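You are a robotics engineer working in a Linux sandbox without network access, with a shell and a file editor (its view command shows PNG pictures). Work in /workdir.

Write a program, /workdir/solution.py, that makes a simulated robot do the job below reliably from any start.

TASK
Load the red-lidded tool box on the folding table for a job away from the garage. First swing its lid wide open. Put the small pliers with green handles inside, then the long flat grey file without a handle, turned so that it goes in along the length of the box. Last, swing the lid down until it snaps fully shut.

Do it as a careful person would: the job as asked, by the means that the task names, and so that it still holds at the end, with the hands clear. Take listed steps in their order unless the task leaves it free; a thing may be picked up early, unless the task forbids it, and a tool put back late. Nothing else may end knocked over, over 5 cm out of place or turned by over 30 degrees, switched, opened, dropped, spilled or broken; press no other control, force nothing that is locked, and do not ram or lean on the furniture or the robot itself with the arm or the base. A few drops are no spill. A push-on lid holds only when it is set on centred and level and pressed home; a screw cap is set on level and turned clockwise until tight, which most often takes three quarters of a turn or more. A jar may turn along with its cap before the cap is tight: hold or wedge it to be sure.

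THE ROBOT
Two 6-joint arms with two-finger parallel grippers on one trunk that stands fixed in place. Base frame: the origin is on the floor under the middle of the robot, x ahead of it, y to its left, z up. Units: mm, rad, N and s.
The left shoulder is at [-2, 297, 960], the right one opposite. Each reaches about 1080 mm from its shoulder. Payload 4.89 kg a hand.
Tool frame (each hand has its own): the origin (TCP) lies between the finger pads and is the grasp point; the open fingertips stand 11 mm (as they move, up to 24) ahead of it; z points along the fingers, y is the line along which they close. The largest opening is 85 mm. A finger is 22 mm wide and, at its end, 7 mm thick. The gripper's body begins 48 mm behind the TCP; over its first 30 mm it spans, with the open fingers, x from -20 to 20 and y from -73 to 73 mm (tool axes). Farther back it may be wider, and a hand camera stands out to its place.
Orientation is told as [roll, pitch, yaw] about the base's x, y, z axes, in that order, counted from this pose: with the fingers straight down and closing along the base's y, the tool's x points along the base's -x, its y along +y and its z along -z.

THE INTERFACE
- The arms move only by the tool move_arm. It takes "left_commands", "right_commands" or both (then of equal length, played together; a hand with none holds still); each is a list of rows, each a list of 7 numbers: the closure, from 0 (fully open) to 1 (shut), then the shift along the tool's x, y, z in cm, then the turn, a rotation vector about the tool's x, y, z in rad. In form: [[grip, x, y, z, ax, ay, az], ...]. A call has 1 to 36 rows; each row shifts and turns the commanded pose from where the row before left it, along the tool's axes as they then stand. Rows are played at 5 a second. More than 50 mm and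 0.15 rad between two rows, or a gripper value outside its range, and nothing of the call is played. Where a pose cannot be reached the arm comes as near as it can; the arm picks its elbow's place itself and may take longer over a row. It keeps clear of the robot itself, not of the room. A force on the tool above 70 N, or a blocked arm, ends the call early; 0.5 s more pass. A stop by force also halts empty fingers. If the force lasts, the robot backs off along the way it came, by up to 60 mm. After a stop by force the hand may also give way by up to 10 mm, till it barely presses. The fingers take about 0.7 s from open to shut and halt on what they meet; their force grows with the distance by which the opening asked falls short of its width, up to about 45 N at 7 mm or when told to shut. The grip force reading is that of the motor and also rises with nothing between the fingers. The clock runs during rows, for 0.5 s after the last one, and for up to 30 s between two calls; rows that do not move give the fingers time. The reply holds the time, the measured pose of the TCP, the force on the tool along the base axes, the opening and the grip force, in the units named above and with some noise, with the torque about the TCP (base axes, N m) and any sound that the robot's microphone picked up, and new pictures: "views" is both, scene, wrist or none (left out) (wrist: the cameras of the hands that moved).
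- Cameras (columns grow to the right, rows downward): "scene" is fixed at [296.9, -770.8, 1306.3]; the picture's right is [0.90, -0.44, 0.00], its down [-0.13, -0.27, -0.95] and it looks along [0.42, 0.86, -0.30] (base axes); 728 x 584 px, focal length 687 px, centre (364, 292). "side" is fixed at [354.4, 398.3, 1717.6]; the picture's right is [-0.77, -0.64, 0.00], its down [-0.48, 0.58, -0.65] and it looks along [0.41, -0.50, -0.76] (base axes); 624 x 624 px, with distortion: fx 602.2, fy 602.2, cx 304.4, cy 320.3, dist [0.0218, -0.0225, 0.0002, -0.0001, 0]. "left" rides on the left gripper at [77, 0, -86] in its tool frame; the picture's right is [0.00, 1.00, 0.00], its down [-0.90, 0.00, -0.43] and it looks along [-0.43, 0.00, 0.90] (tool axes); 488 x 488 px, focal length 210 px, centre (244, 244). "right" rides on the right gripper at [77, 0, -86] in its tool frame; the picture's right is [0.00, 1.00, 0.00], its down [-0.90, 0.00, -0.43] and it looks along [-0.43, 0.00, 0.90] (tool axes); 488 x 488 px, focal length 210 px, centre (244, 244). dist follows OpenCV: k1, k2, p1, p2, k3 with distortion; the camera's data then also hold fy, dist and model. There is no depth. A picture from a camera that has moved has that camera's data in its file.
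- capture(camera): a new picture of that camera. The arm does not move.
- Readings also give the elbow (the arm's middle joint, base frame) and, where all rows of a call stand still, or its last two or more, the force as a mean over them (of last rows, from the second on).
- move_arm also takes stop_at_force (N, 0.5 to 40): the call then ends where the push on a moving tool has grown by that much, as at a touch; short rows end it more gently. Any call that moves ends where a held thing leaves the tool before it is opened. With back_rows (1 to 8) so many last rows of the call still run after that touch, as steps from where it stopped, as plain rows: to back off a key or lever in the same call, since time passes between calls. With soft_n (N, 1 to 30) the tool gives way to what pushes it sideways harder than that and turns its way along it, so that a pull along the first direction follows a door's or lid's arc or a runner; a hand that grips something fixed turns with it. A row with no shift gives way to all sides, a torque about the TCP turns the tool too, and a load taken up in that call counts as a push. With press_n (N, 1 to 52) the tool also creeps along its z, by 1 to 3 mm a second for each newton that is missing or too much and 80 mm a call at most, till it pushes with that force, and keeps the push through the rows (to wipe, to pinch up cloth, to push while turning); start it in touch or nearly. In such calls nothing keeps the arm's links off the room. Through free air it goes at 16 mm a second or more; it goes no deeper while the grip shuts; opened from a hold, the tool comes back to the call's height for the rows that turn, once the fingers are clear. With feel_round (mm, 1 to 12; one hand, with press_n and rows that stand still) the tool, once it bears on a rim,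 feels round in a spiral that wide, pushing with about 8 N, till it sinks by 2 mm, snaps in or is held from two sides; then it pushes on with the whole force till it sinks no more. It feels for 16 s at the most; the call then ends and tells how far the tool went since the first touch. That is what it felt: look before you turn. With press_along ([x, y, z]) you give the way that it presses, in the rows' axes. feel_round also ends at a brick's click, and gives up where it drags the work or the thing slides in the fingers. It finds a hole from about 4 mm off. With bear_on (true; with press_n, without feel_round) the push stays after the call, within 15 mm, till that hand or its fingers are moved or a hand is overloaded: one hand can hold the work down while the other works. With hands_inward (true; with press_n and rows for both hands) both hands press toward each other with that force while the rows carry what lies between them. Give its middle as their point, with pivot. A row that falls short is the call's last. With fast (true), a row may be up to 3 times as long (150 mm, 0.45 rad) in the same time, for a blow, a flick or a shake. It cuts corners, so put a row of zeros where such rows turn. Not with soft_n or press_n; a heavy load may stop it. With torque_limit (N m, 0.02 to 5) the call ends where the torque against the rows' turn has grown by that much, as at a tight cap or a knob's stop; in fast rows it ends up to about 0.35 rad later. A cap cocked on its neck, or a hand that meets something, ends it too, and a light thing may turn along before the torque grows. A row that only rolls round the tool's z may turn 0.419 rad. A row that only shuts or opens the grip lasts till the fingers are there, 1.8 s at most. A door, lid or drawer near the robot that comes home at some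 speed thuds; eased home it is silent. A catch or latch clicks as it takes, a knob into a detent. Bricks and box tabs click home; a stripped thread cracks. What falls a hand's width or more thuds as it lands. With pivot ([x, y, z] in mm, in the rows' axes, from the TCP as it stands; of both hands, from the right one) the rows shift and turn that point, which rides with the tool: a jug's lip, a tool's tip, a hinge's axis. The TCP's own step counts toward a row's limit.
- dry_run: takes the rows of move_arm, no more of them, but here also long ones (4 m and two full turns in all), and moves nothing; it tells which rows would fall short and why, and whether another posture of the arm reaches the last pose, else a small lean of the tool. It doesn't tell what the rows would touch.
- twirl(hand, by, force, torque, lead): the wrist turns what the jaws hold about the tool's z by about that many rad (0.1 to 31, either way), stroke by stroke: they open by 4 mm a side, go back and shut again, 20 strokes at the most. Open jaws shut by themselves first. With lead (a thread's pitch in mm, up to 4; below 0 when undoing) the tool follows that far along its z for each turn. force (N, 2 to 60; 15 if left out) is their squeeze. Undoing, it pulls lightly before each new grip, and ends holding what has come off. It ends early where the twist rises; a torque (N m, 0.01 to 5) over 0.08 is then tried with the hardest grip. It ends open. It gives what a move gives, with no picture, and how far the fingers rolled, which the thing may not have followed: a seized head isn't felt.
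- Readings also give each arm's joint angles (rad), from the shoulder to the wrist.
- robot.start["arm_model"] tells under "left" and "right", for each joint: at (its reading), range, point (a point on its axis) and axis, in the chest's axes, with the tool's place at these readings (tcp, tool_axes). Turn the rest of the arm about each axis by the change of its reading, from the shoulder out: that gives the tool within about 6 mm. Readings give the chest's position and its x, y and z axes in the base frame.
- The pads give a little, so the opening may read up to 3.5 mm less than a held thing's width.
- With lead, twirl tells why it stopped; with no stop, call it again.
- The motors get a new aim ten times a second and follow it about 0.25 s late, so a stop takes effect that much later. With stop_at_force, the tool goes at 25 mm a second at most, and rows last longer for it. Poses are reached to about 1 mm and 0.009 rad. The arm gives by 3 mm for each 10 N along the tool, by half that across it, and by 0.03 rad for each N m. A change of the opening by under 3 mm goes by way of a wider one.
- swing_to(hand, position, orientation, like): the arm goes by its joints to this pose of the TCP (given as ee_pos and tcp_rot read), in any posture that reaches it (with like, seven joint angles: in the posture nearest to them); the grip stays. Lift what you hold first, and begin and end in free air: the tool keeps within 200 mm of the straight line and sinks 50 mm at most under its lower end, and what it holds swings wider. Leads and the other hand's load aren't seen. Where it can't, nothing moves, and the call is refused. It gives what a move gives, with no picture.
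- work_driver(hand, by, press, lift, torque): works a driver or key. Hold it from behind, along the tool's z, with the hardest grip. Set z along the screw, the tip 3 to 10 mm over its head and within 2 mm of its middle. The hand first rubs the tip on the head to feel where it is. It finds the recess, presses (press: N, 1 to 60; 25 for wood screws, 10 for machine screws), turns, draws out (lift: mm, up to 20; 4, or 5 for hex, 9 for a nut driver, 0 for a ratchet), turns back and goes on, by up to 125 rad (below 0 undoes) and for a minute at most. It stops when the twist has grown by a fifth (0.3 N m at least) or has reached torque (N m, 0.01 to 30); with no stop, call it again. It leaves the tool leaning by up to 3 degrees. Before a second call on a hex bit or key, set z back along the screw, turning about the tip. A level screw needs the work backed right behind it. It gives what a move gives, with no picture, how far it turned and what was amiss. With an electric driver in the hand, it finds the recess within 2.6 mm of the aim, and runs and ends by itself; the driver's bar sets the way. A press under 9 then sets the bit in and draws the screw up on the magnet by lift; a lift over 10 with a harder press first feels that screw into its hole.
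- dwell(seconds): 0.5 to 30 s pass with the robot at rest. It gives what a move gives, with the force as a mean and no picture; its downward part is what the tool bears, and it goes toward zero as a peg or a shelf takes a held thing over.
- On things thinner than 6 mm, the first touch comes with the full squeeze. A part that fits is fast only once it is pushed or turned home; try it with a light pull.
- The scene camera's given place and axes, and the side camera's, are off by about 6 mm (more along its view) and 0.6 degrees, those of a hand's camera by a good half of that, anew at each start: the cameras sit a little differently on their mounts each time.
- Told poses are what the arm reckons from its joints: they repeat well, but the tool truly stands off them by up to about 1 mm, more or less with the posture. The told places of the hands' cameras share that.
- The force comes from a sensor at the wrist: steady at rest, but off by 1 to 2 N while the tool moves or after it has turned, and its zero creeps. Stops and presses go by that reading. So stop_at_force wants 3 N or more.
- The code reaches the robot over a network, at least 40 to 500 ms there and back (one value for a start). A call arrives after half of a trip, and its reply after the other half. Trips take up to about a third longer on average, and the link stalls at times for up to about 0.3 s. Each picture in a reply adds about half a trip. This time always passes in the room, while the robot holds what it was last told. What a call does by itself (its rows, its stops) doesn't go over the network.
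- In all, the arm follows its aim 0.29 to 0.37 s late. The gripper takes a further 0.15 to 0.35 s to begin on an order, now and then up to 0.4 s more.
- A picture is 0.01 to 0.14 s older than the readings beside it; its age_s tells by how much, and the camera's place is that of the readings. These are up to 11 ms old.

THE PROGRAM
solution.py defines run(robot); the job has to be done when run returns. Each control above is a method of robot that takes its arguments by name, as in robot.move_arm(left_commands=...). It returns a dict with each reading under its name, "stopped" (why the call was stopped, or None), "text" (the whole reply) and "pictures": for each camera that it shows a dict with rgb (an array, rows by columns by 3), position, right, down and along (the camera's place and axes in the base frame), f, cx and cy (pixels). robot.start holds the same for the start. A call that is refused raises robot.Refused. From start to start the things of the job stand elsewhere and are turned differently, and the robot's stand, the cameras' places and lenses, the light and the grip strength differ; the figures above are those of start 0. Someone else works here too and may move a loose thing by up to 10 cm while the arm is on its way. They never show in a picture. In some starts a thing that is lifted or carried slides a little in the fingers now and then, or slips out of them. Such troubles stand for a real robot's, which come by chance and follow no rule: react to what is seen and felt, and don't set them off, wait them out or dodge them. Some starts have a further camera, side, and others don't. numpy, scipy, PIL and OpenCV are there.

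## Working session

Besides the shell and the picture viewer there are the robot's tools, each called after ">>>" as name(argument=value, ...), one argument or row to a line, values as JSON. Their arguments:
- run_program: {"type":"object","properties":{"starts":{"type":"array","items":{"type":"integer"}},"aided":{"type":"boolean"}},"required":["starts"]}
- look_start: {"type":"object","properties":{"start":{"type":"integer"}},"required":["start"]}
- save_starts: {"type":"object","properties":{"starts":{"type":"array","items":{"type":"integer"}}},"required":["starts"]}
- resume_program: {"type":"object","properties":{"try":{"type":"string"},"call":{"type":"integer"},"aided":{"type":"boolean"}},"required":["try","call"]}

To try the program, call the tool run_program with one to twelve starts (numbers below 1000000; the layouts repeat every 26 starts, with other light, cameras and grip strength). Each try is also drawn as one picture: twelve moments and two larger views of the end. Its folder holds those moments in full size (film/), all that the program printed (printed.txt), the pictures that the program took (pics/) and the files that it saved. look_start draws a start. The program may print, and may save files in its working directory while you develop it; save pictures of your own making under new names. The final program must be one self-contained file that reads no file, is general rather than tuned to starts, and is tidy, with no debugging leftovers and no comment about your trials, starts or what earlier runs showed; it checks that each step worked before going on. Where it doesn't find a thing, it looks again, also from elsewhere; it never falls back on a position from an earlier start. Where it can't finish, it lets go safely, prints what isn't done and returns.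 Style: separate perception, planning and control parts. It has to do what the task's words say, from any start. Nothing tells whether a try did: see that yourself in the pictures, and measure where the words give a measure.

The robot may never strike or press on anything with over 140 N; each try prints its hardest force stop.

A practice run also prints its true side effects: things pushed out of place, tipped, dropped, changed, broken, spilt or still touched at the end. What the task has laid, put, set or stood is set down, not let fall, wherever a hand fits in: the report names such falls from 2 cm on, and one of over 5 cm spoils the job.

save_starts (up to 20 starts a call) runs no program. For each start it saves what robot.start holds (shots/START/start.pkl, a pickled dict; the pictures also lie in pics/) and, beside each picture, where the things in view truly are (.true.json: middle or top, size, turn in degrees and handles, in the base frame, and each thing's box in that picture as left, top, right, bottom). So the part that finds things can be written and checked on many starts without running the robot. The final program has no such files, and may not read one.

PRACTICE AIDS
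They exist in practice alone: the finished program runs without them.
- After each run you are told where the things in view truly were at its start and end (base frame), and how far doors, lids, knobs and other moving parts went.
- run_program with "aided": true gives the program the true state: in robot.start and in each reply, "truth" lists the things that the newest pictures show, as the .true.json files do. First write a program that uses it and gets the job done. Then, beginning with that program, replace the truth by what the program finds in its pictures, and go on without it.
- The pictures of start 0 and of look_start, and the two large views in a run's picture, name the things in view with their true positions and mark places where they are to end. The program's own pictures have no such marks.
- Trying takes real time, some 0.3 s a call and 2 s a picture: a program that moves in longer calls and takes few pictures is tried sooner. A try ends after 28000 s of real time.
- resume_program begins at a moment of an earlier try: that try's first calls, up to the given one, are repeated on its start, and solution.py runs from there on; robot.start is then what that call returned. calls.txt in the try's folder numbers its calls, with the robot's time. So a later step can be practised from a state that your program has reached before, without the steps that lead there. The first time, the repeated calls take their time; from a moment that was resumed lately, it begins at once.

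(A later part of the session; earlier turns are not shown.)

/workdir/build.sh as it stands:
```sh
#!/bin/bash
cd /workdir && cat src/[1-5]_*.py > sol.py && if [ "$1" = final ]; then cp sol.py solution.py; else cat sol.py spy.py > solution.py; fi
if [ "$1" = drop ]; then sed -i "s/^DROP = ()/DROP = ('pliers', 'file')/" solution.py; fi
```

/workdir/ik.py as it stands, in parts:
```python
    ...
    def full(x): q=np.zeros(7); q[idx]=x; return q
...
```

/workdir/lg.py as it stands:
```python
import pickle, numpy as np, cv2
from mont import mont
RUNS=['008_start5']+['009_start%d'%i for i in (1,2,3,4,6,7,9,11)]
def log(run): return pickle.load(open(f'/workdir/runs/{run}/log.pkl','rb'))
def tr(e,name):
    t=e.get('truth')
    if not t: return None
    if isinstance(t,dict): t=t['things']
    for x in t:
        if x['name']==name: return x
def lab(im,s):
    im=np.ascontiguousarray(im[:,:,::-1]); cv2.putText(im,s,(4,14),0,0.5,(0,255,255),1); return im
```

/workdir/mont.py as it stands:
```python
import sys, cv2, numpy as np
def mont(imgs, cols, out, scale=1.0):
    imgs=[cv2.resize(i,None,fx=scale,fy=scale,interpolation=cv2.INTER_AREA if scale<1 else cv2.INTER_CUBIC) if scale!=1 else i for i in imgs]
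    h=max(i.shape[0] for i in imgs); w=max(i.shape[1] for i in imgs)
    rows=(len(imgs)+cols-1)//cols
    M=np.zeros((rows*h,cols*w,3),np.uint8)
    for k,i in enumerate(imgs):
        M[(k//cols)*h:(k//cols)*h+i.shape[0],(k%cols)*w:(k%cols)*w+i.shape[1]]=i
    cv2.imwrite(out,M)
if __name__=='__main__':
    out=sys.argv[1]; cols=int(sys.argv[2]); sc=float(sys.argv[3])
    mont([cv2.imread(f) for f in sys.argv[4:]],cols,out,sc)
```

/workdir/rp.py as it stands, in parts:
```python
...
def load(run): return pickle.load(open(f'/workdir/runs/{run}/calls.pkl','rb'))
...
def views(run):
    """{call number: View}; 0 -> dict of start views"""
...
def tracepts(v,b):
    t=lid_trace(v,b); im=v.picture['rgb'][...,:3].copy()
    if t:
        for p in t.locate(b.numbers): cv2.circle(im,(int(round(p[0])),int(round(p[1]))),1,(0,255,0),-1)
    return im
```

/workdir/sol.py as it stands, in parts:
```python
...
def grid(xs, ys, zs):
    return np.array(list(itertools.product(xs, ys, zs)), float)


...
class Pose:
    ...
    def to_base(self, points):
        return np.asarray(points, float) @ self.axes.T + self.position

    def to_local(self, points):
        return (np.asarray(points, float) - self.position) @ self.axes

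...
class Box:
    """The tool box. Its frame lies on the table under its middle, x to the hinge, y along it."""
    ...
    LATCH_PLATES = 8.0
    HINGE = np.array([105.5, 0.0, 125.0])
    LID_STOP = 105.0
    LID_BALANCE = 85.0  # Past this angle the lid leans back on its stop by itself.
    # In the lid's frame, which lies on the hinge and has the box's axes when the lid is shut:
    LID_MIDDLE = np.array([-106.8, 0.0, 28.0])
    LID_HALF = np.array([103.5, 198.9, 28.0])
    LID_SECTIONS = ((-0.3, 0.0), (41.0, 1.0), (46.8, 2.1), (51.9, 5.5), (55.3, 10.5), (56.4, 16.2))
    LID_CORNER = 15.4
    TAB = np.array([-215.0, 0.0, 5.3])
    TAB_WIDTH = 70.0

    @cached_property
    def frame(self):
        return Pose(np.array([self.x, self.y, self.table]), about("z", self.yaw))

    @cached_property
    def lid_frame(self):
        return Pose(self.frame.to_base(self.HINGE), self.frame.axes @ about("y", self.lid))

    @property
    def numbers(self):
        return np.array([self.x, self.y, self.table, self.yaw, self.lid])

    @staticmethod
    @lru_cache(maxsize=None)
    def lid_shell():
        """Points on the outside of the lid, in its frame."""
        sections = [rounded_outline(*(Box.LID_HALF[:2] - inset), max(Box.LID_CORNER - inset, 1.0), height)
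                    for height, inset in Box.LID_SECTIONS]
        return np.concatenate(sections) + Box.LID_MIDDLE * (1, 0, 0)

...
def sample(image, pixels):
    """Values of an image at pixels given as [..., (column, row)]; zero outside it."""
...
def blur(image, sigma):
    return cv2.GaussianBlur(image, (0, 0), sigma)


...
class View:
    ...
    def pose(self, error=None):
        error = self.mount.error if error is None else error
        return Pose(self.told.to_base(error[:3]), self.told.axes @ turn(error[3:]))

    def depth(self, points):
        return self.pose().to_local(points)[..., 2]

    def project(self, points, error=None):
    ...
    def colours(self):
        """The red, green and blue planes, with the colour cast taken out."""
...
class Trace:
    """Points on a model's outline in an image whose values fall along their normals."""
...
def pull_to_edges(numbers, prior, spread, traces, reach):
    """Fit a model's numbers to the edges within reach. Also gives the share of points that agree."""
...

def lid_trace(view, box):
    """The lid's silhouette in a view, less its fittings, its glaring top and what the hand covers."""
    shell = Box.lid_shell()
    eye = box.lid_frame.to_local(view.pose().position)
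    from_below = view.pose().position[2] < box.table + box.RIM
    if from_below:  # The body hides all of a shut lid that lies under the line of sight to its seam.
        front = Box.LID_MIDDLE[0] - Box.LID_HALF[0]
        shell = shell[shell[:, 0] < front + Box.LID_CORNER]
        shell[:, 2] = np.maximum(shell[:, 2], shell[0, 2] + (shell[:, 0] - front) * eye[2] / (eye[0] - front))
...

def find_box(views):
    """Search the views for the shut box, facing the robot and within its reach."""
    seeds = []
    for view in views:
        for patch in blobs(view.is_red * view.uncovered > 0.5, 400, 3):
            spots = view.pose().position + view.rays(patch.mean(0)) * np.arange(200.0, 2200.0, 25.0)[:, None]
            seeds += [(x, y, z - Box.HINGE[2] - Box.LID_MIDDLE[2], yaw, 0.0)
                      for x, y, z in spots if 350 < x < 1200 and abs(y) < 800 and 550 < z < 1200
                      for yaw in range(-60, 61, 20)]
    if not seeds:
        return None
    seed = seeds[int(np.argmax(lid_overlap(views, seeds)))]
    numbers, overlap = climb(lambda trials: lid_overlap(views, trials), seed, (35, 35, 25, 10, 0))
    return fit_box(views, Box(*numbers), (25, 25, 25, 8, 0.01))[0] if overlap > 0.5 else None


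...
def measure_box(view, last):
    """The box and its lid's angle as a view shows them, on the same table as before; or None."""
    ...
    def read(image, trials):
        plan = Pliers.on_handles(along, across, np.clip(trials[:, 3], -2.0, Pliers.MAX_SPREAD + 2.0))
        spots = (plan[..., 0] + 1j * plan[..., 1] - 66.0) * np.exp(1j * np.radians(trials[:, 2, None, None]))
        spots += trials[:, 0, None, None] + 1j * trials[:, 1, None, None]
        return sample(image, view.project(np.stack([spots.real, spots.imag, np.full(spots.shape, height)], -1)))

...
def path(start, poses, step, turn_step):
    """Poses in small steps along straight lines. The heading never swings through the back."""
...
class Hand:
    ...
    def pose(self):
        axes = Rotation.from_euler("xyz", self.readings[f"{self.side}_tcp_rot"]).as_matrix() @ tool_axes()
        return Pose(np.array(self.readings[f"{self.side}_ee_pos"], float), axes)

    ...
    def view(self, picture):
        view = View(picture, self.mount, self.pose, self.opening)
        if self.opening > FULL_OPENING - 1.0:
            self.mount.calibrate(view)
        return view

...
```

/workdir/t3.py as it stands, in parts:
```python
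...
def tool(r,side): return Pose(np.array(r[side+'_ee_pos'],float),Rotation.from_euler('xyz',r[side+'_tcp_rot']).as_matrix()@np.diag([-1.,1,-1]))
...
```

View /workdir/v/a.png

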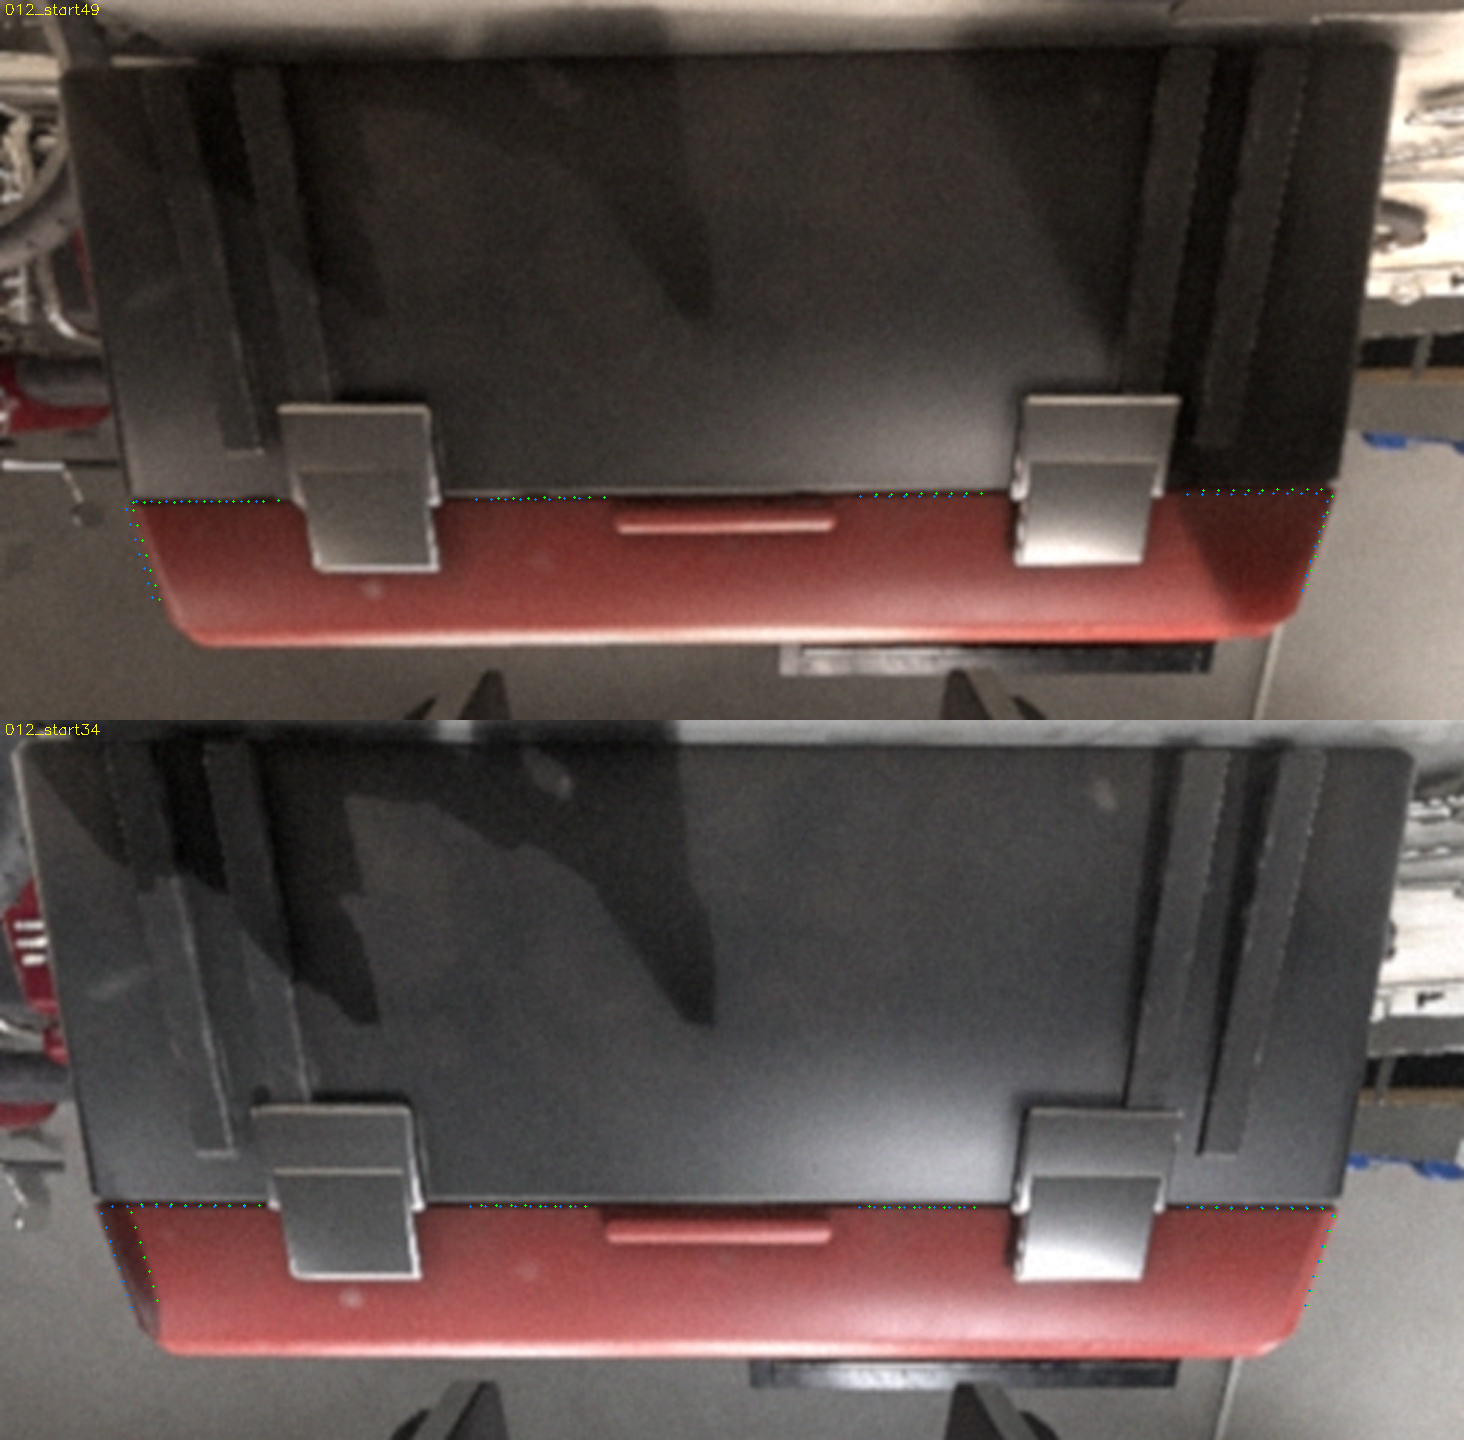

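```bash
cd /workdir && cat > cv.py <<'EOF'
"""collect shut close views with truth"""
from rp import *
import glob, os
def tbox_of(r):
    tr=r.get('truth'); tr=tr['things'] if isinstance(tr,dict) else tr
    T={t['name']:t for t in tr or []}
    if 'tool box' not in T or 'tool box lid' not in T: return None
    b,l=T['tool box'],T['tool box lid']
    return Box((b['centre'][0]+l['pivot'][0]-105.5)/2,(b['centre'][1]+l['pivot'][1])/2,740,b['yaw']+90,l['now'])
def close_views(pats):
    out=[]
    for d in sorted(sum((glob.glob('runs/'+p) for p in pats),[])):
        run=os.path.basename(d)
        if not os.path.exists(d+'/log.txt'): continue
        s,c=load(run)
        if not s.get('truth'): continue
        V=views(run)
        for k,v in V.items():
            if k and v.side=='right':
                tb=tbox_of(c[k-1][2])
                if tb is not None:
                    v.mount=__import__('copy').deepcopy(v.mount); v.mount.brightest=None
                    out.append((run,k,v,tb))
    return out
EOF
cat > t17.py <<'EOF'
from cv import *
rows=[]
for run,k,v,tb in close_views(['011*','012*']):
    if tb.lid>1 or v.pose().position[2]>864: continue
    ys=np.arange(-215,215,0.25); res=[]
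    prof=np.mean([sample(v.redness/(v.colours[0]+20),v.project(tb.lid_frame.to_base(np.c_[np.full(len(ys),-210.3),ys,np.full(len(ys),z)]))) for z in (10,12,14,16)],0)
    lin=np.mean([sample(v.redness,v.project(tb.lid_frame.to_base(np.c_[np.full(len(ys),-210.3),ys,np.full(len(ys),z)]))) for z in (10,12,14,16)],0)
    d=np.gradient(cv2.GaussianBlur(lin[:,None],(0,0),2)[:,0])
    for lo,hi,sg in ((-150,-115,-1),(-110,-80,1),(80,110,-1),(115,150,1)):
        m=(ys>lo)&(ys<hi); res.append(ys[m][np.argmax(sg*d[m])])
    zs=np.arange(5,40,.25); tops=[]
    for y in (-115,115):
        p=sample(v.redness,v.project(tb.lid_frame.to_base(np.c_[np.full(len(zs),-210.3),np.full(len(zs),y),zs]))); tops.append(zs[np.argmax(np.gradient(cv2.GaussianBlur(p[:,None],(0,0),2)[:,0]))])
    print(run,k,tb.lid_frame.to_local(v.pose().position),np.array(res),(res[3]-res[0])/2,(res[2]-res[1])/2,tops); rows.append([(res[3]-res[0])/2,(res[2]-res[1])/2])
print(np.median(rows,0))
EOF
timeout 500 python3 -u t17.py
```

```text
011_start27 7 [-389.1    0.1  -59.4] [-134.8  -94.    90.8  136. ] 135.375 92.375 [np.float64(24.0), np.float64(24.75)]
011_start27 9 [-392.3   -1.1  -60.5] [-134.5  -93.8   90.8  136. ] 135.25 92.25 [np.float64(24.25), np.float64(24.5)]
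011_start27 92 [-391.   -1.  -60.] [-134.8  -94.    90.5  136. ] 135.375 92.25 [np.float64(23.75), np.float64(25.0)]
011_start28 7 [-391.     4.3  -63.5] [-135.2  -93.8   90.2  135.5] 135.375 92.0 [np.float64(25.25), np.float64(25.0)]
011_start28 9 [-394.     5.8  -63.7] [-135.2  -93.8   90.   135. ] 135.125 91.875 [np.float64(25.25), np.float64(24.75)]
011_start28 77 [-393.7    5.5  -63.8] [-135.8  -94.2   89.8  135.2] 135.5 92.0 [np.float64(24.75), np.float64(25.0)]
011_start31 7 [-388.8   -1.6  -62.4] [-133.5  -92.2   91.2  136.8] 135.125 91.75 [np.float64(23.75), np.float64(24.5)]
011_start31 9 [-392.2   -1.5  -61.7] [-133.5  -91.8   91.5  137.2] 135.375 91.625 [np.float64(24.75), np.float64(25.25)]
011_start31 84 [-391.1   -3.7  -61.3] [-134.   -92.5   91.   137.5] 135.75 91.75 [np.float64(23.75), np.float64(25.25)]
011_start33 7 [-396.5    1.   -67.6] [-135.8  -94.5   89.   133.8] 134.75 91.75 [np.float64(24.0), np.float64(23.75)]
011_start33 9 [-400.8    5.2  -68.5] [-135.8  -94.5   93.8  134.5] 135.125 94.125 [np.float64(24.75), np.float64(23.5)]
011_start33 89 [-401.1   -1.1  -68. ] [-135.   -94.5   89.2  135. ] 135.0 91.875 [np.float64(23.75), np.float64(24.75)]
011_start37 7 [-393.9   -1.3  -64.8] [-136.8  -94.2   89.   134. ] 135.375 91.625 [np.float64(24.5), np.float64(23.75)]
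011_start37 9 [-394.6    2.3  -65. ] [-136.8  -94.2   89.2  134. ] 135.375 91.75 [np.float64(25.5), np.float64(23.75)]
011_start37 95 [-395.2    3.1  -63.5] [-136.   -93.5   89.8  134. ] 135.0 91.625 [np.float64(25.25), np.float64(23.25)]
012_start34 7 [-405.9    2.1  -34.2] [-135.2  -94.    89.8  134.5] 134.875 91.875 [np.float64(22.75), np.float64(23.25)]
012_start34 9 [-402.1    3.   -33.9] [-135.2  -94.    89.8  134.8] 135.0 91.875 [np.float64(23.25), np.float64(23.25)]
012_start34 114 [-405.6   -0.8  -33.7] [-134.8  -93.2   90.   135. ] 134.875 91.625 [np.float64(23.0), np.float64(23.75)]
012_start41 7 [-403.8   -0.3  -31.6] [-136.8  -95.2   87.8  133.2] 135.0 91.5 [np.float64(23.25), np.float64(22.75)]
012_start41 9 [-405.    -0.1  -31.5] [-136.8  -95.2   88.2  133.5] 135.125 91.75 [np.float64(23.75), np.float64(23.0)]
012_start41 233 [-405.5   -5.6  -31.4] [-136.2  -95.2   88.   134. ] 135.125 91.625 [np.float64(23.75), np.float64(23.75)]
012_start43 7 [-405.5   -0.9  -34.7] [-136.2  -95.5   87.8  132.5] 134.375 91.625 [np.float64(22.25), np.float64(22.25)]
012_start43 9 [-406.8   -3.7  -33.6] [-136.2  -95.8   87.5  133. ] 134.625 91.625 [np.float64(22.5), np.float64(22.75)]
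012_start43 252 [-407.5    2.1  -33.5] [-135.5  -94.5   89.   133.2] 134.375 91.75 [np.float64(22.5), np.float64(22.0)]
012_start49 7 [-405.1   -0.6  -37.4] [-133.   -92.2   94.   135.2] 134.125 93.125 [np.float64(23.25), np.float64(22.75)]
012_start49 9 [-406.1    3.8  -36.1] [-133.5  -92.5   93.8  135. ] 134.25 93.125 [np.float64(23.75), np.float64(22.75)]
012_start49 15 [-412.7   14.5  -36.8] [-133.   -92.2   93.8  135.2] 134.125 93.0 [np.float64(23.75), np.float64(22.75)]
012_start49 21 [-412.5   19.3  -35.9] [-133.2  -91.8   94.   134.8] 134.0 92.875 [np.float64(24.5), np.float64(22.75)]
012_start49 27 [-412.6   12.7  -37.6] [-133.8  -93.    93.   134.8] 134.25 93.0 [np.float64(24.0), np.float64(23.25)]
[135.   91.9]
```

```bash
cd /workdir && sed -i 's/lin=np.mean(\[sample(v.redness,/lin=np.mean([sample(v.redness\/(v.colours[0]+20),/' t17.py && timeout 500 python3 -u t17.py | cut -c1-100
```

```text
011_start27 7 [-389.1    0.1  -59.4] [-135.   -93.8   91.5  136.2] 135.625 92.625 [np.float64(24.0),
011_start27 9 [-392.3   -1.1  -60.5] [-134.8  -93.5   95.   136.2] 135.5 94.25 [np.float64(24.25), n
011_start27 92 [-391.   -1.  -60.] [-134.8  -93.8   95.   136.2] 135.5 94.375 [np.float64(23.75), np
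011_start28 7 [-391.     4.3  -63.5] [-135.5  -93.2   94.   135.8] 135.625 93.625 [np.float64(25.25)
011_start28 9 [-394.     5.8  -63.7] [-135.5  -93.5   93.5  135.2] 135.375 93.5 [np.float64(25.25), 
011_start28 77 [-393.7    5.5  -63.8] [-136.   -93.8   93.5  135.5] 135.75 93.625 [np.float64(24.75)
011_start31 7 [-388.8   -1.6  -62.4] [-133.8  -91.8   95.5  137.5] 135.625 93.625 [np.float64(23.75)
011_start31 9 [-392.2   -1.5  -61.7] [-133.8  -91.5   92.5  137.8] 135.75 92.0 [np.float64(24.75), n
011_start31 84 [-391.1   -3.7  -61.3] [-134.2  -92.2   95.2  137.5] 135.875 93.75 [np.float64(23.75)
011_start33 7 [-396.5    1.   -67.6] [-136.   -94.2   93.   134. ] 135.0 93.625 [np.float64(24.0), n
011_start33 9 [-400.8    5.2  -68.5] [-136.   -94.2   93.2  134.8] 135.375 93.75 [np.float64(24.75),
011_start33 89 [-401.1   -1.1  -68. ] [-135.2  -94.    93.2  135. ] 135.125 93.625 [np.float64(23.75
011_start37 7 [-393.9   -1.3  -64.8] [-137.   -94.2   89.8  134.2] 135.625 92.0 [np.float64(24.5), n
011_start37 9 [-394.6    2.3  -65. ] [-137.   -94.    89.5  134.2] 135.625 91.75 [np.float64(25.5), 
011_start37 95 [-395.2    3.1  -63.5] [-136.2  -93.2   91.5  134.5] 135.375 92.375 [np.float64(25.25
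012_start34 7 [-405.9    2.1  -34.2] [-135.5  -94.    91.5  134.5] 135.0 92.75 [np.float64(22.75), n
012_start34 9 [-402.1    3.   -33.9] [-135.5  -94.    91.   134.8] 135.125 92.5 [np.float64(23.25), 
012_start34 114 [-405.6   -0.8  -33.7] [-134.8  -93.2   93.5  135. ] 134.875 93.375 [np.float64(23.0
012_start41 7 [-403.8   -0.3  -31.6] [-136.8  -95.2   89.   133.2] 135.0 92.125 [np.float64(23.25), 
012_start41 9 [-405.    -0.1  -31.5] [-136.8  -95.2   92.   133.5] 135.125 93.625 [np.float64(23.75)
012_start41 233 [-405.5   -5.6  -31.4] [-136.2  -95.2   92.   134. ] 135.125 93.625 [np.float64(23.7
012_start43 7 [-405.5   -0.9  -34.7] [-136.2  -95.5   92.   132.5] 134.375 93.75 [np.float64(22.25),
012_start43 9 [-406.8   -3.7  -33.6] [-136.5  -95.8   92.   133. ] 134.75 93.875 [np.float64(22.5), 
012_start43 252 [-407.5    2.1  -33.5] [-135.5  -94.5   92.8  133.2] 134.375 93.625 [np.float64(22.5
012_start49 7 [-405.1   -0.6  -37.4] [-133.2  -91.8   93.2  135.5] 134.375 92.5 [np.float64(23.25), 
012_start49 9 [-406.1    3.8  -36.1] [-133.8  -92.    93.2  135.2] 134.5 92.625 [np.float64(23.75), 
012_start49 15 [-412.7   14.5  -36.8] [-133.5  -91.8   93.2  135.5] 134.5 92.5 [np.float64(23.75), n
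012_start49 21 [-412.5   19.3  -35.9] [-133.5  -91.5   93.5  135. ] 134.25 92.5 [np.float64(24.5), n
012_start49 27 [-412.6   12.7  -37.6] [-134.2  -92.5   92.5  134.8] 134.5 92.5 [np.float64(24.0), np
[135.1  93.5]
```

```bash
cd /workdir && python3 - <<'EOF'
def sub(path, old, new):
    s=open(path).read(); assert s.count(old)==1, (path, old[:60], s.count(old)); open(path,'w').write(s.replace(old,new))
M,P,L,C='src/1_models.py','src/2_perception.py','src/3_planning.py','src/4_control.py'
sub(M,'''    TAB_WIDTH = 70.0
''','''    TAB_WIDTH = 70.0
    PLATE_EDGES = (93.3, 135.0)  # How far to either side the latch plates begin and end on the lid's front.
''')
sub(P,'''    @cached_property
    def is_red(self):
        return np.clip((blur(self.redness, 1.0) / blur(self.colours[0] + 20.0, 1.0) - 0.10) / 0.12, 0.0, 1.0)
''','''    @cached_property
    def red_share(self):
        """Redness in per cent of the light that there is, so the same in light and in shadow."""
        return 100.0 * blur(self.redness, 0.6) / blur(self.colours[0] + 20.0, 0.6)

    @cached_property
    def is_red(self):
        return np.clip((blur(self.red_share, 0.8) - 10.0) / 12.0, 0.0, 1.0)
''')
s=open(P).read()
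a=s.index('def lid_trace('); b=s.index('def find_box(')
s=s[:a]+'''def silhouette(view, box, shell):
    """Points along the outline of a convex part of the lid, and their outward normals in the picture."""
    shell = shell[view.depth(box.lid_frame.to_base(shell)) > 20.0]
    points, normals = [], []
    if len(shell) > 2:
        pixels = view.project(box.lid_frame.to_base(shell))
        hull = cv2.convexHull(pixels.astype(np.float32), returnPoints=False)[:, 0]
        for first, second in zip(hull, np.roll(hull, -1)):
            run = pixels[second] - pixels[first]
            count = int(min(np.linalg.norm(run) / 5.0 + 0.6, 100))
            points += [shell[first] + (shell[second] - shell[first]) * (k + 0.5) / count for k in range(count)]
            normals += [np.array([run[1], -run[0]]) / max(np.linalg.norm(run), 1e-9)] * count
    return np.reshape(points, (-1, 3)), np.reshape(normals, (-1, 2))


def plate_edges(view, box):
    """Points on the upright edges of the latch plates, and their normals away from the red."""
    inner, outer = Box.PLATE_EDGES
    points = grid([Box.LID_FRONT], (-outer, -inner, inner, outer), np.linspace(7.0, 19.0, 5))
    middles = points * (1, 0, 1) + np.sign(points) * (0, (inner + outer) / 2.0, 0)
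    normals = view.project(box.lid_frame.to_base(middles)) - view.project(box.lid_frame.to_base(points))
    return points, normals / np.linalg.norm(normals, axis=1, keepdims=True)


def lid_trace(view, box, fine):
    """The edges of the red lid in a view, less its fittings, its glaring top and what the hand covers."""
    shell = Box.lid_shell()
    from_below = view.pose().position[2] < box.table + box.RIM
    if from_below:  # The body hides all of a shut lid that lies under the line of sight to its seam.
        eye = box.lid_frame.to_local(view.pose().position)
        shell = shell[shell[:, 0] < Box.LID_FRONT + Box.LID_CORNER]
        hidden = shell[0, 2] + (shell[:, 0] - Box.LID_FRONT) * eye[2] / (eye[0] - Box.LID_FRONT)
        shell[:, 2] = np.maximum(shell[:, 2], hidden)
    points, normals = silhouette(view, box, shell)
    aside = np.abs(points[:, 1])
    fittings = (points[:, 0] < -200.0) & (points[:, 2] < 30.0) & ((aside < 42.0) | (np.abs(aside - 112.0) < 32.0))
    keep = ~fittings & ~(from_below & (points[:, 2] > 35.0))
    points, normals = points[keep], normals[keep]
    if from_below and PLATES:
        points, normals = map(np.concatenate, zip((points, normals), plate_edges(view, box)))
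    if not len(points):
        return None
    keep = sample(view.uncovered, view.project(box.lid_frame.to_base(points))) > 0.99
    if not keep.any():
        return None
    return Trace(view.redness if fine else 1.5 * view.red_share,
                 lambda numbers: view.project(Box(*numbers).lid_frame.to_base(points[keep])),
                 normals[keep], 2.0 if view.mount.calibrated else 8.0)

PLATES, FINE = True, 3
def fit_box(views, guess, spread):
    """The box whose lid best fits the red outline, and the share of the outline that agrees."""
    numbers, agreement = guess.numbers, 0.0
    for reach in (20, 12, 6, 3, 2):
        traces = [trace for trace in (lid_trace(view, Box(*numbers), reach <= FINE) for view in views) if trace]
        if sum(len(trace.normals) for trace in traces) < 30:
            return guess, 0.0
        numbers, agreement = pull_to_edges(numbers, guess.numbers, np.asarray(spread, float), traces, reach)
    return Box(*numbers), agreement


'''+s[b:]
open(P,'w').write(s)
sub(M,'''    LID_CORNER = 15.4
''','''    LID_CORNER = 15.4
    LID_FRONT = LID_MIDDLE[0] - LID_HALF[0]
''')
EOF
./build.sh; sed -i 's/lid_trace(v,b);/lid_trace(v,b,True);/' rp.py; cat > t18.py <<'EOF'
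from cv import *
import sol
data=[d for d in close_views(['011*','012*']) if 'check_box' in d[2].who]
def cls(v,tb):
    if tb.lid<1: return 'shut' if v.pose().position[2]<864 else None
    return 'afar' if v.tool.position[0]<tb.x else 'open'
for plates,fine in ((False,99),(True,99),(True,3),(True,0)):
    sol.PLATES,sol.FINE=plates,fine; E={}; rng=np.random.default_rng(0); cnt={}
    for run,k,v,tb in data:
        c=cls(v,tb); cnt[run,c]=cnt.get((run,c),0)+1
        if c is None or cnt[run,c]>2: continue
        last=Box(*(tb.numbers+rng.normal(0,1,5)*(3,3,0.5,0.5,0)))
        m=measure_box(v,last); tab=lambda x: x.lid_frame.to_base(Box.TAB)
        E.setdefault(c,[]).append(np.r_[tab(m)-tab(tb),m.yaw-tb.yaw,m.lid-tb.lid] if m else np.full(5,99))
    print(plates,fine)
    for c,e in E.items(): e=np.array(e); print('  ',c,len(e),'mean',e.mean(0),'sd',e.std(0),'min',e.min(0),'max',e.max(0))
EOF
timeout 550 python3 -u t18.py
```

```text
False 99
   shut 18 mean [-0.3  1.2 -0.3 -0.1 -0.1] sd [1.2 2.5 0.4 0.7 0.1] min [-1.2 -2.1 -0.9 -1.5 -0.4] max [4.4 7.4 0.7 0.8 0.2]
   open 16 mean [0.9 0.7 0.2 0.  0. ] sd [1.1 1.2 0.4 0.3 0. ] min [-0.4 -1.3 -0.6 -0.5  0. ] max [3.  3.  0.7 0.5 0. ]
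   afar 11 mean [ 1.1  0.3 -0.  -0.3  0. ] sd [2.5 1.2 0.6 0.4 0. ] min [-1.6 -1.5 -1.2 -0.8  0. ] max [5.2 2.7 0.9 0.4 0. ]
True 99
   shut 18 mean [-0.4 -0.3 -0.3  0.2 -0.1] sd [0.5 1.  0.3 0.4 0.1] min [-1.2 -2.3 -0.9 -0.7 -0.4] max [0.8 1.9 0.2 0.6 0.2]
   open 16 mean [0.9 0.7 0.2 0.  0. ] sd [1.1 1.2 0.4 0.3 0. ] min [-0.4 -1.3 -0.6 -0.5  0. ] max [3.  3.  0.7 0.5 0. ]
   afar 11 mean [ 1.1  0.3 -0.  -0.3  0. ] sd [2.5 1.2 0.6 0.4 0. ] min [-1.6 -1.5 -1.2 -0.8  0. ] max [5.2 2.7 0.9 0.4 0. ]
True 3
   shut 18 mean [-0.4 -0.3 -0.3  0.2 -0.1] sd [0.5 1.  0.3 0.3 0.1] min [-1.2 -2.3 -0.9 -0.8 -0.4] max [0.8 1.9 0.2 0.6 0.2]
   open 16 mean [0.9 0.6 0.2 0.  0. ] sd [1.1 1.3 0.4 0.3 0. ] min [-0.4 -1.3 -0.6 -0.5  0. ] max [3.  2.9 0.7 0.5 0. ]
   afar 11 mean [ 1.1  0.3 -0.  -0.3  0. ] sd [2.5 1.2 0.6 0.4 0. ] min [-1.6 -1.4 -1.2 -0.9  0. ] max [5.2 2.7 0.9 0.4 0. ]
True 0
   shut 18 mean [-0.4 -0.3 -1.1  0.1 -0.3] sd [0.6 1.  0.3 0.3 0.1] min [-1.3 -2.3 -1.7 -0.8 -0.6] max [ 0.9  1.7 -0.6  0.6 -0. ]
   open 16 mean [0.8 0.3 0.2 0.1 0. ] sd [0.9 1.3 0.4 0.3 0. ] min [-0.8 -1.8 -0.6 -0.4  0. ] max [2.7 2.6 0.7 0.4 0. ]
   afar 11 mean [ 0.3  1.  -0.  -0.4  0. ] sd [2.6 0.8 0.6 0.3 0. ] min [-3.  -0.5 -1.2 -0.9  0. ] max [4.4 2.3 0.9 0.2 0. ]
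```

```bash
cd /workdir && ls && wc -l src/*.py && cat build.sh && cat src/1_models.py
```

```text
build.sh
c1.py
c2.py
c3.py
c4.py
c5.py
c6.py
c7.py
c8.py
cal.pkl
cal2.pkl
cv.py
e1.py
e2.py
e3.py
e4.py
e5.py
e6.py
ik.py
lg.py
lib0.py
mont.py
pics
rp.py
runs
shots
sol.py
solution.py
spy.py
src
src_v11
start0
summ.py
t1.py
t10.py
t11.py
t12.py
t13.py
t14.py
t15.py
t16.py
t17.py
t18.py
t2.py
t3.py
t4.py
t5.py
t6.py
t7.py
t8.py
t9.py
tl.py
v
  291 src/1_models.py
  480 src/2_perception.py
  192 src/3_planning.py
  115 src/4_control.py
  315 src/5_job.py
 1393 total
#!/bin/bash
cd /workdir && cat src/[1-5]_*.py > sol.py && if [ "$1" = final ]; then cp sol.py solution.py; else cat sol.py spy.py > solution.py; fi
if [ "$1" = drop ]; then sed -i "s/^DROP = ()/DROP = ('pliers', 'file')/" solution.py; fi
"""Load the tool box: swing its lid open, put in the pliers and then the file, and shut it.

Units are mm, N and degrees. Points are in the robot's base frame unless said otherwise.
The file has five parts: models of the things, perception, planning, control and the job.
"""
import itertools
from dataclasses import dataclass, replace
from functools import cached_property, lru_cache

import cv2
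import numpy as np
from scipy.optimize import least_squares
from scipy.spatial import cKDTree
from scipy.spatial.transform import Rotation


# ======================================================================================
# Models: geometry, the hand, the box and the two tools
# ======================================================================================

UP = np.array([0.0, 0.0, 1.0])
FULL_OPENING = 85.0


def turn(rotation_vector):
    """The rotation matrix of a rotation vector in rad."""
    return cv2.Rodrigues(np.asarray(rotation_vector, float))[0]


def about(axis, degrees):
    """The rotation matrix of a turn about "x", "y" or "z"."""
    return turn(np.radians(degrees) * np.eye(3)["xyz".index(axis)])


def wrap(degrees):
    return (degrees + 180.0) % 360.0 - 180.0


def grid(xs, ys, zs):
    return np.array(list(itertools.product(xs, ys, zs)), float)


def between(low, high, step):
    return np.linspace(low, high, max(2, int(np.ceil(abs(high - low) / step)) + 1))


def tool_axes(heading=0.0, pitch=0.0, roll=0.0):
    """Fingers down, with the camera behind them; a pitch leans them toward the heading."""
    return about("z", heading) @ about("y", -pitch) @ about("x", roll) @ np.diag([-1.0, 1.0, -1.0])


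@dataclass(frozen=True)
class Pose:
    position: np.ndarray
    axes: np.ndarray

    def to_base(self, points):
        return np.asarray(points, float) @ self.axes.T + self.position

    def to_local(self, points):
        return (np.asarray(points, float) - self.position) @ self.axes

    def shifted(self, shift):
        return Pose(self.position + shift, self.axes)

    def backed(self, distance):
        """A hand's pose drawn back along its fingers."""
        return self.shifted(-distance * self.axes[:, 2])

    @property
    def heading(self):
        return float(np.degrees(np.arctan2(-self.axes[0, 1], self.axes[1, 1])))


def tip_reach(opening):
    """How far the fingertips stand ahead of the TCP: they swing forward as they close."""
    sine = 0.656 - (FULL_OPENING - opening) / 114.3
    return 11.0 + 53.8 * (np.sqrt(1.0 - sine ** 2) - 0.755)


@lru_cache(maxsize=None)
def hand_shell(opening):
    """Points on the outside of a hand and its camera, in the tool's frame."""
    tip, half = tip_reach(opening), opening / 2.0
    knuckle = 68.0 + 0.2 * max(opening - 55.0, 0.0)
    # Each section is z, least x, greatest x and half the width in y.
    gripper = [(tip, -11, 11, half + 8), (tip - 36, -11, 11, half + 17), (tip - 50, -20, 20, half + 32),
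               (-68, -20, 20, knuckle), (-88, -20, 20, knuckle), (-96, -38, 38, 42), (-240, -40, 40, 42)]
    camera = [(-79, 66, 99, 14), (-116, 38, 99, 14)]
    socket = [(-79, -56, -35, 14), (-121, -56, -35, 14)]
    points = []
    for part in (gripper, camera, socket):
        for first, second in zip(part, part[1:]):
            for share in between(0.0, 1.0, 8.0 / abs(second[0] - first[0])):
                z, low, high, side = (1.0 - share) * np.array(first) + share * np.array(second)
                points += [grid((low, high), between(-side, side, 16), [z]),
                           grid(between(low, high, 16), (-side, side), [z])]
    return np.concatenate(points)


def rounded_outline(half_x, half_y, radius, z):
    """Points round a rectangle with round corners."""
    x, y = half_x - radius, half_y - radius
    arc = np.radians(np.linspace(0.0, 90.0, 5))
    quarter = np.concatenate([grid([half_x], between(0, y, 30), [z]), grid(between(0, x, 30), [half_y], [z]),
                              np.stack([x + radius * np.cos(arc), y + radius * np.sin(arc), np.full(5, z)], 1)])
    return np.concatenate([quarter * (sx, sy, 1) for sx in (-1, 1) for sy in (-1, 1)])


def block_distance(points, half_sizes):
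    """The signed distance of points from a block about the origin."""
    excess = np.abs(points) - half_sizes
    return np.linalg.norm(np.maximum(excess, 0.0), axis=-1) + np.minimum(excess.max(-1), 0.0)


@dataclass(frozen=True)
class Box:
    """The tool box. Its frame lies on the table under its middle, x to the hinge, y along it."""
    x: float
    y: float
    table: float
    yaw: float
    lid: float

    HALF = np.array([104.0, 200.0])
    RIM = 124.0
    FLOOR = 5.0
    WALL = 3.0
    TAPER = 8.0
    LATCH_PLATES = 8.0
    HINGE = np.array([105.5, 0.0, 125.0])
    LID_STOP = 105.0
    LID_BALANCE = 85.0  # Past this angle the lid leans back on its stop by itself.
    # In the lid's frame, which lies on the hinge and has the box's axes when the lid is shut:
    LID_MIDDLE = np.array([-106.8, 0.0, 28.0])
    LID_HALF = np.array([103.5, 198.9, 28.0])
    LID_SECTIONS = ((-0.3, 0.0), (41.0, 1.0), (46.8, 2.1), (51.9, 5.5), (55.3, 10.5), (56.4, 16.2))
    LID_CORNER = 15.4
    LID_FRONT = LID_MIDDLE[0] - LID_HALF[0]
    TAB = np.array([-215.0, 0.0, 5.3])
    TAB_WIDTH = 70.0
    PLATE_EDGES = (93.3, 135.0)  # How far to either side the latch plates begin and end on the lid's front.

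    @cached_property
    def frame(self):
        return Pose(np.array([self.x, self.y, self.table]), about("z", self.yaw))

    @cached_property
    def lid_frame(self):
        return Pose(self.frame.to_base(self.HINGE), self.frame.axes @ about("y", self.lid))

    @property
    def numbers(self):
        return np.array([self.x, self.y, self.table, self.yaw, self.lid])

    @staticmethod
    @lru_cache(maxsize=None)
    def lid_shell():
        """Points on the outside of the lid, in its frame."""
        sections = [rounded_outline(*(Box.LID_HALF[:2] - inset), max(Box.LID_CORNER - inset, 1.0), height)
                    for height, inset in Box.LID_SECTIONS]
        return np.concatenate(sections) + Box.LID_MIDDLE * (1, 0, 0)

    def distance_from(self, other):
        """How far the corners lie from those of another box, at most."""
        corners = grid((-1, 1), (-1, 1), [0]) * (*self.HALF, 0.0)
        return np.linalg.norm(self.frame.to_base(corners) - other.frame.to_base(corners), axis=1).max()

    def holds(self, point):
        """Whether a point lies over the box's floor."""
        return bool(block_distance(self.frame.to_local(point)[:2], self.HALF) < 0.0)

    def off_wall(self, point):
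        """The level direction that leads straight away from the nearest wall, inside or outside."""
        local = self.frame.to_local(point)[:2]
        excess = np.abs(local) - self.HALF
        way = np.sign(local) * np.maximum(excess - min(excess.max() - 1.0, 0.0), 0.0)
        return self.frame.axes[:, :2] @ way / np.linalg.norm(way) * (-1.0 if self.holds(point) else 1.0)

    def clearance(self, points, inside):
        """The least distance of points from the walls and the lid; below zero past a wall."""
        local = self.frame.to_local(points)
        height = local[..., 2]
        taper = self.TAPER * np.clip(1.0 - height / self.RIM, 0.0, 1.0)
        outward = block_distance(local[..., :2], self.HALF - taper[..., None])
        if inside:
            beside = -outward - self.WALL
        else:
            plates = (local[..., 0] < 0.0) & (np.abs(np.abs(local[..., 1]) - 122.0) < 45.0)
            beside = outward - self.LATCH_PLATES * plates
        walls = np.where(height > self.RIM, np.hypot(np.maximum(beside, 0.0), height - self.RIM), beside)
        lid = block_distance(self.lid_frame.to_local(points) - self.LID_MIDDLE, self.LID_HALF)
        return float(min(walls.min(), lid.min()))


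@dataclass(frozen=True)
class Hold:
    """A place where the fingers can close across a tool, and the way that it runs there."""
    point: np.ndarray
    direction: float
    cost: float


@dataclass(frozen=True)
class Tool:
    """A tool that lies flat on a level surface, with its frame on that surface.

    Each kind has a WIDTH where it is held, the OPENING of the fingers that come down round it,
    that of fingers that STRADDLE its top to drag it, and the hand's LEANS as pitch and roll.
    """
    x: float
    y: float
    level: float
    yaw: float

    @cached_property
    def frame(self):
        return Pose(np.array([self.x, self.y, self.level]), about("z", self.yaw))

    @property
    def middle(self):
        return self.body.mean(0)

    @property
    def half_length(self):
        return np.ptp(self.frame.to_local(self.body)[:, 0]) / 2.0

    def shifted(self, shift):
        return replace(self, x=self.x + shift[0], y=self.y + shift[1])


@dataclass(frozen=True)
class Pliers(Tool):
    """Their frame lies under the joint, with x toward the ends of the handles."""
    spread: float = 0.0

    NAME = "pliers"
    THICKNESS = 12.0
    WIDTH = 12.3
    OPENING = 22.0
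    STRADDLE = 30.0
    LEANS = ((0, 0), (0, 8), (0, -8), (15, 0), (-15, 0), (28, 0))
    MAX_SPREAD = 28.0
    SLEEVE = np.array([(28, 11.0), (36, 11.8), (44, 13.0), (56, 14.4), (68, 15.0), (80, 15.0), (92, 14.6), (106, 13.7)])

    @classmethod
    def on_handles(cls, along, across, spread):
        """Plan positions on both handles, as [..., handle, point, xy], for one or many spreads."""
        along = np.asarray(along, float)
        aside = np.interp(along, *cls.SLEEVE.T) + across
        angle = np.radians(np.asarray(spread, float) / 2.0)[..., None]
        one = np.stack([along * np.cos(angle) - aside * np.sin(angle),
                        along * np.sin(angle) + aside * np.cos(angle)], -1)
        return np.stack([one, one * (1, -1)], -3)

    @cached_property
    def body(self):
        along, across = grid(between(26, 109, 6), (-6, 0, 6), [0]).T[:2]
        plan = np.concatenate([self.on_handles(along, across, self.spread).reshape(-1, 2),
                               grid(between(-28, 26, 6), (-10, 0, 10), [0])[:, :2]])
        return self.frame.to_base(np.c_[plan, np.full(len(plan), self.THICKNESS / 2.0)])

    def holds(self):
        for along, cost in ((66.0, 0.0), (55.0, 0.6), (80.0, 1.0)):
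            for start, middle, end in self.on_handles([along - 10, along, along + 10], 0.0, self.spread):
                slant = np.degrees(np.arctan2(*(end - start)[::-1]))
                yield Hold(self.frame.to_base([*middle, 0.0]), self.yaw + slant, cost)


@dataclass(frozen=True)
class File(Tool):
    """Its frame lies under the middle of the blade. Room for the tang is left at both ends."""
    NAME = "file"
    THICKNESS = 4.0
    WIDTH = 24.4
    OPENING = 38.0
    STRADDLE = 50.0
    LEANS = ((0, 0),)
    BLADE = 200.0
    TANG = 52.0

    @cached_property
    def body(self):
        end, side, z = self.BLADE / 2.0, self.WIDTH / 2.0, [self.THICKNESS / 2.0]
        tang = grid(between(end, end + self.TANG, 6), (-4, 4), z)
        return self.frame.to_base(np.concatenate([grid(between(-end, end, 6), (-side, -4, 4, side), z),
                                                  tang, tang * (-1, 1, 1)]))

    def holds(self):
        for along in (0.0, -14.0, 14.0, -28.0, 28.0):
            yield Hold(self.frame.to_base([along, 0.0, 0.0]), self.yaw, abs(along) / 14.0)
```

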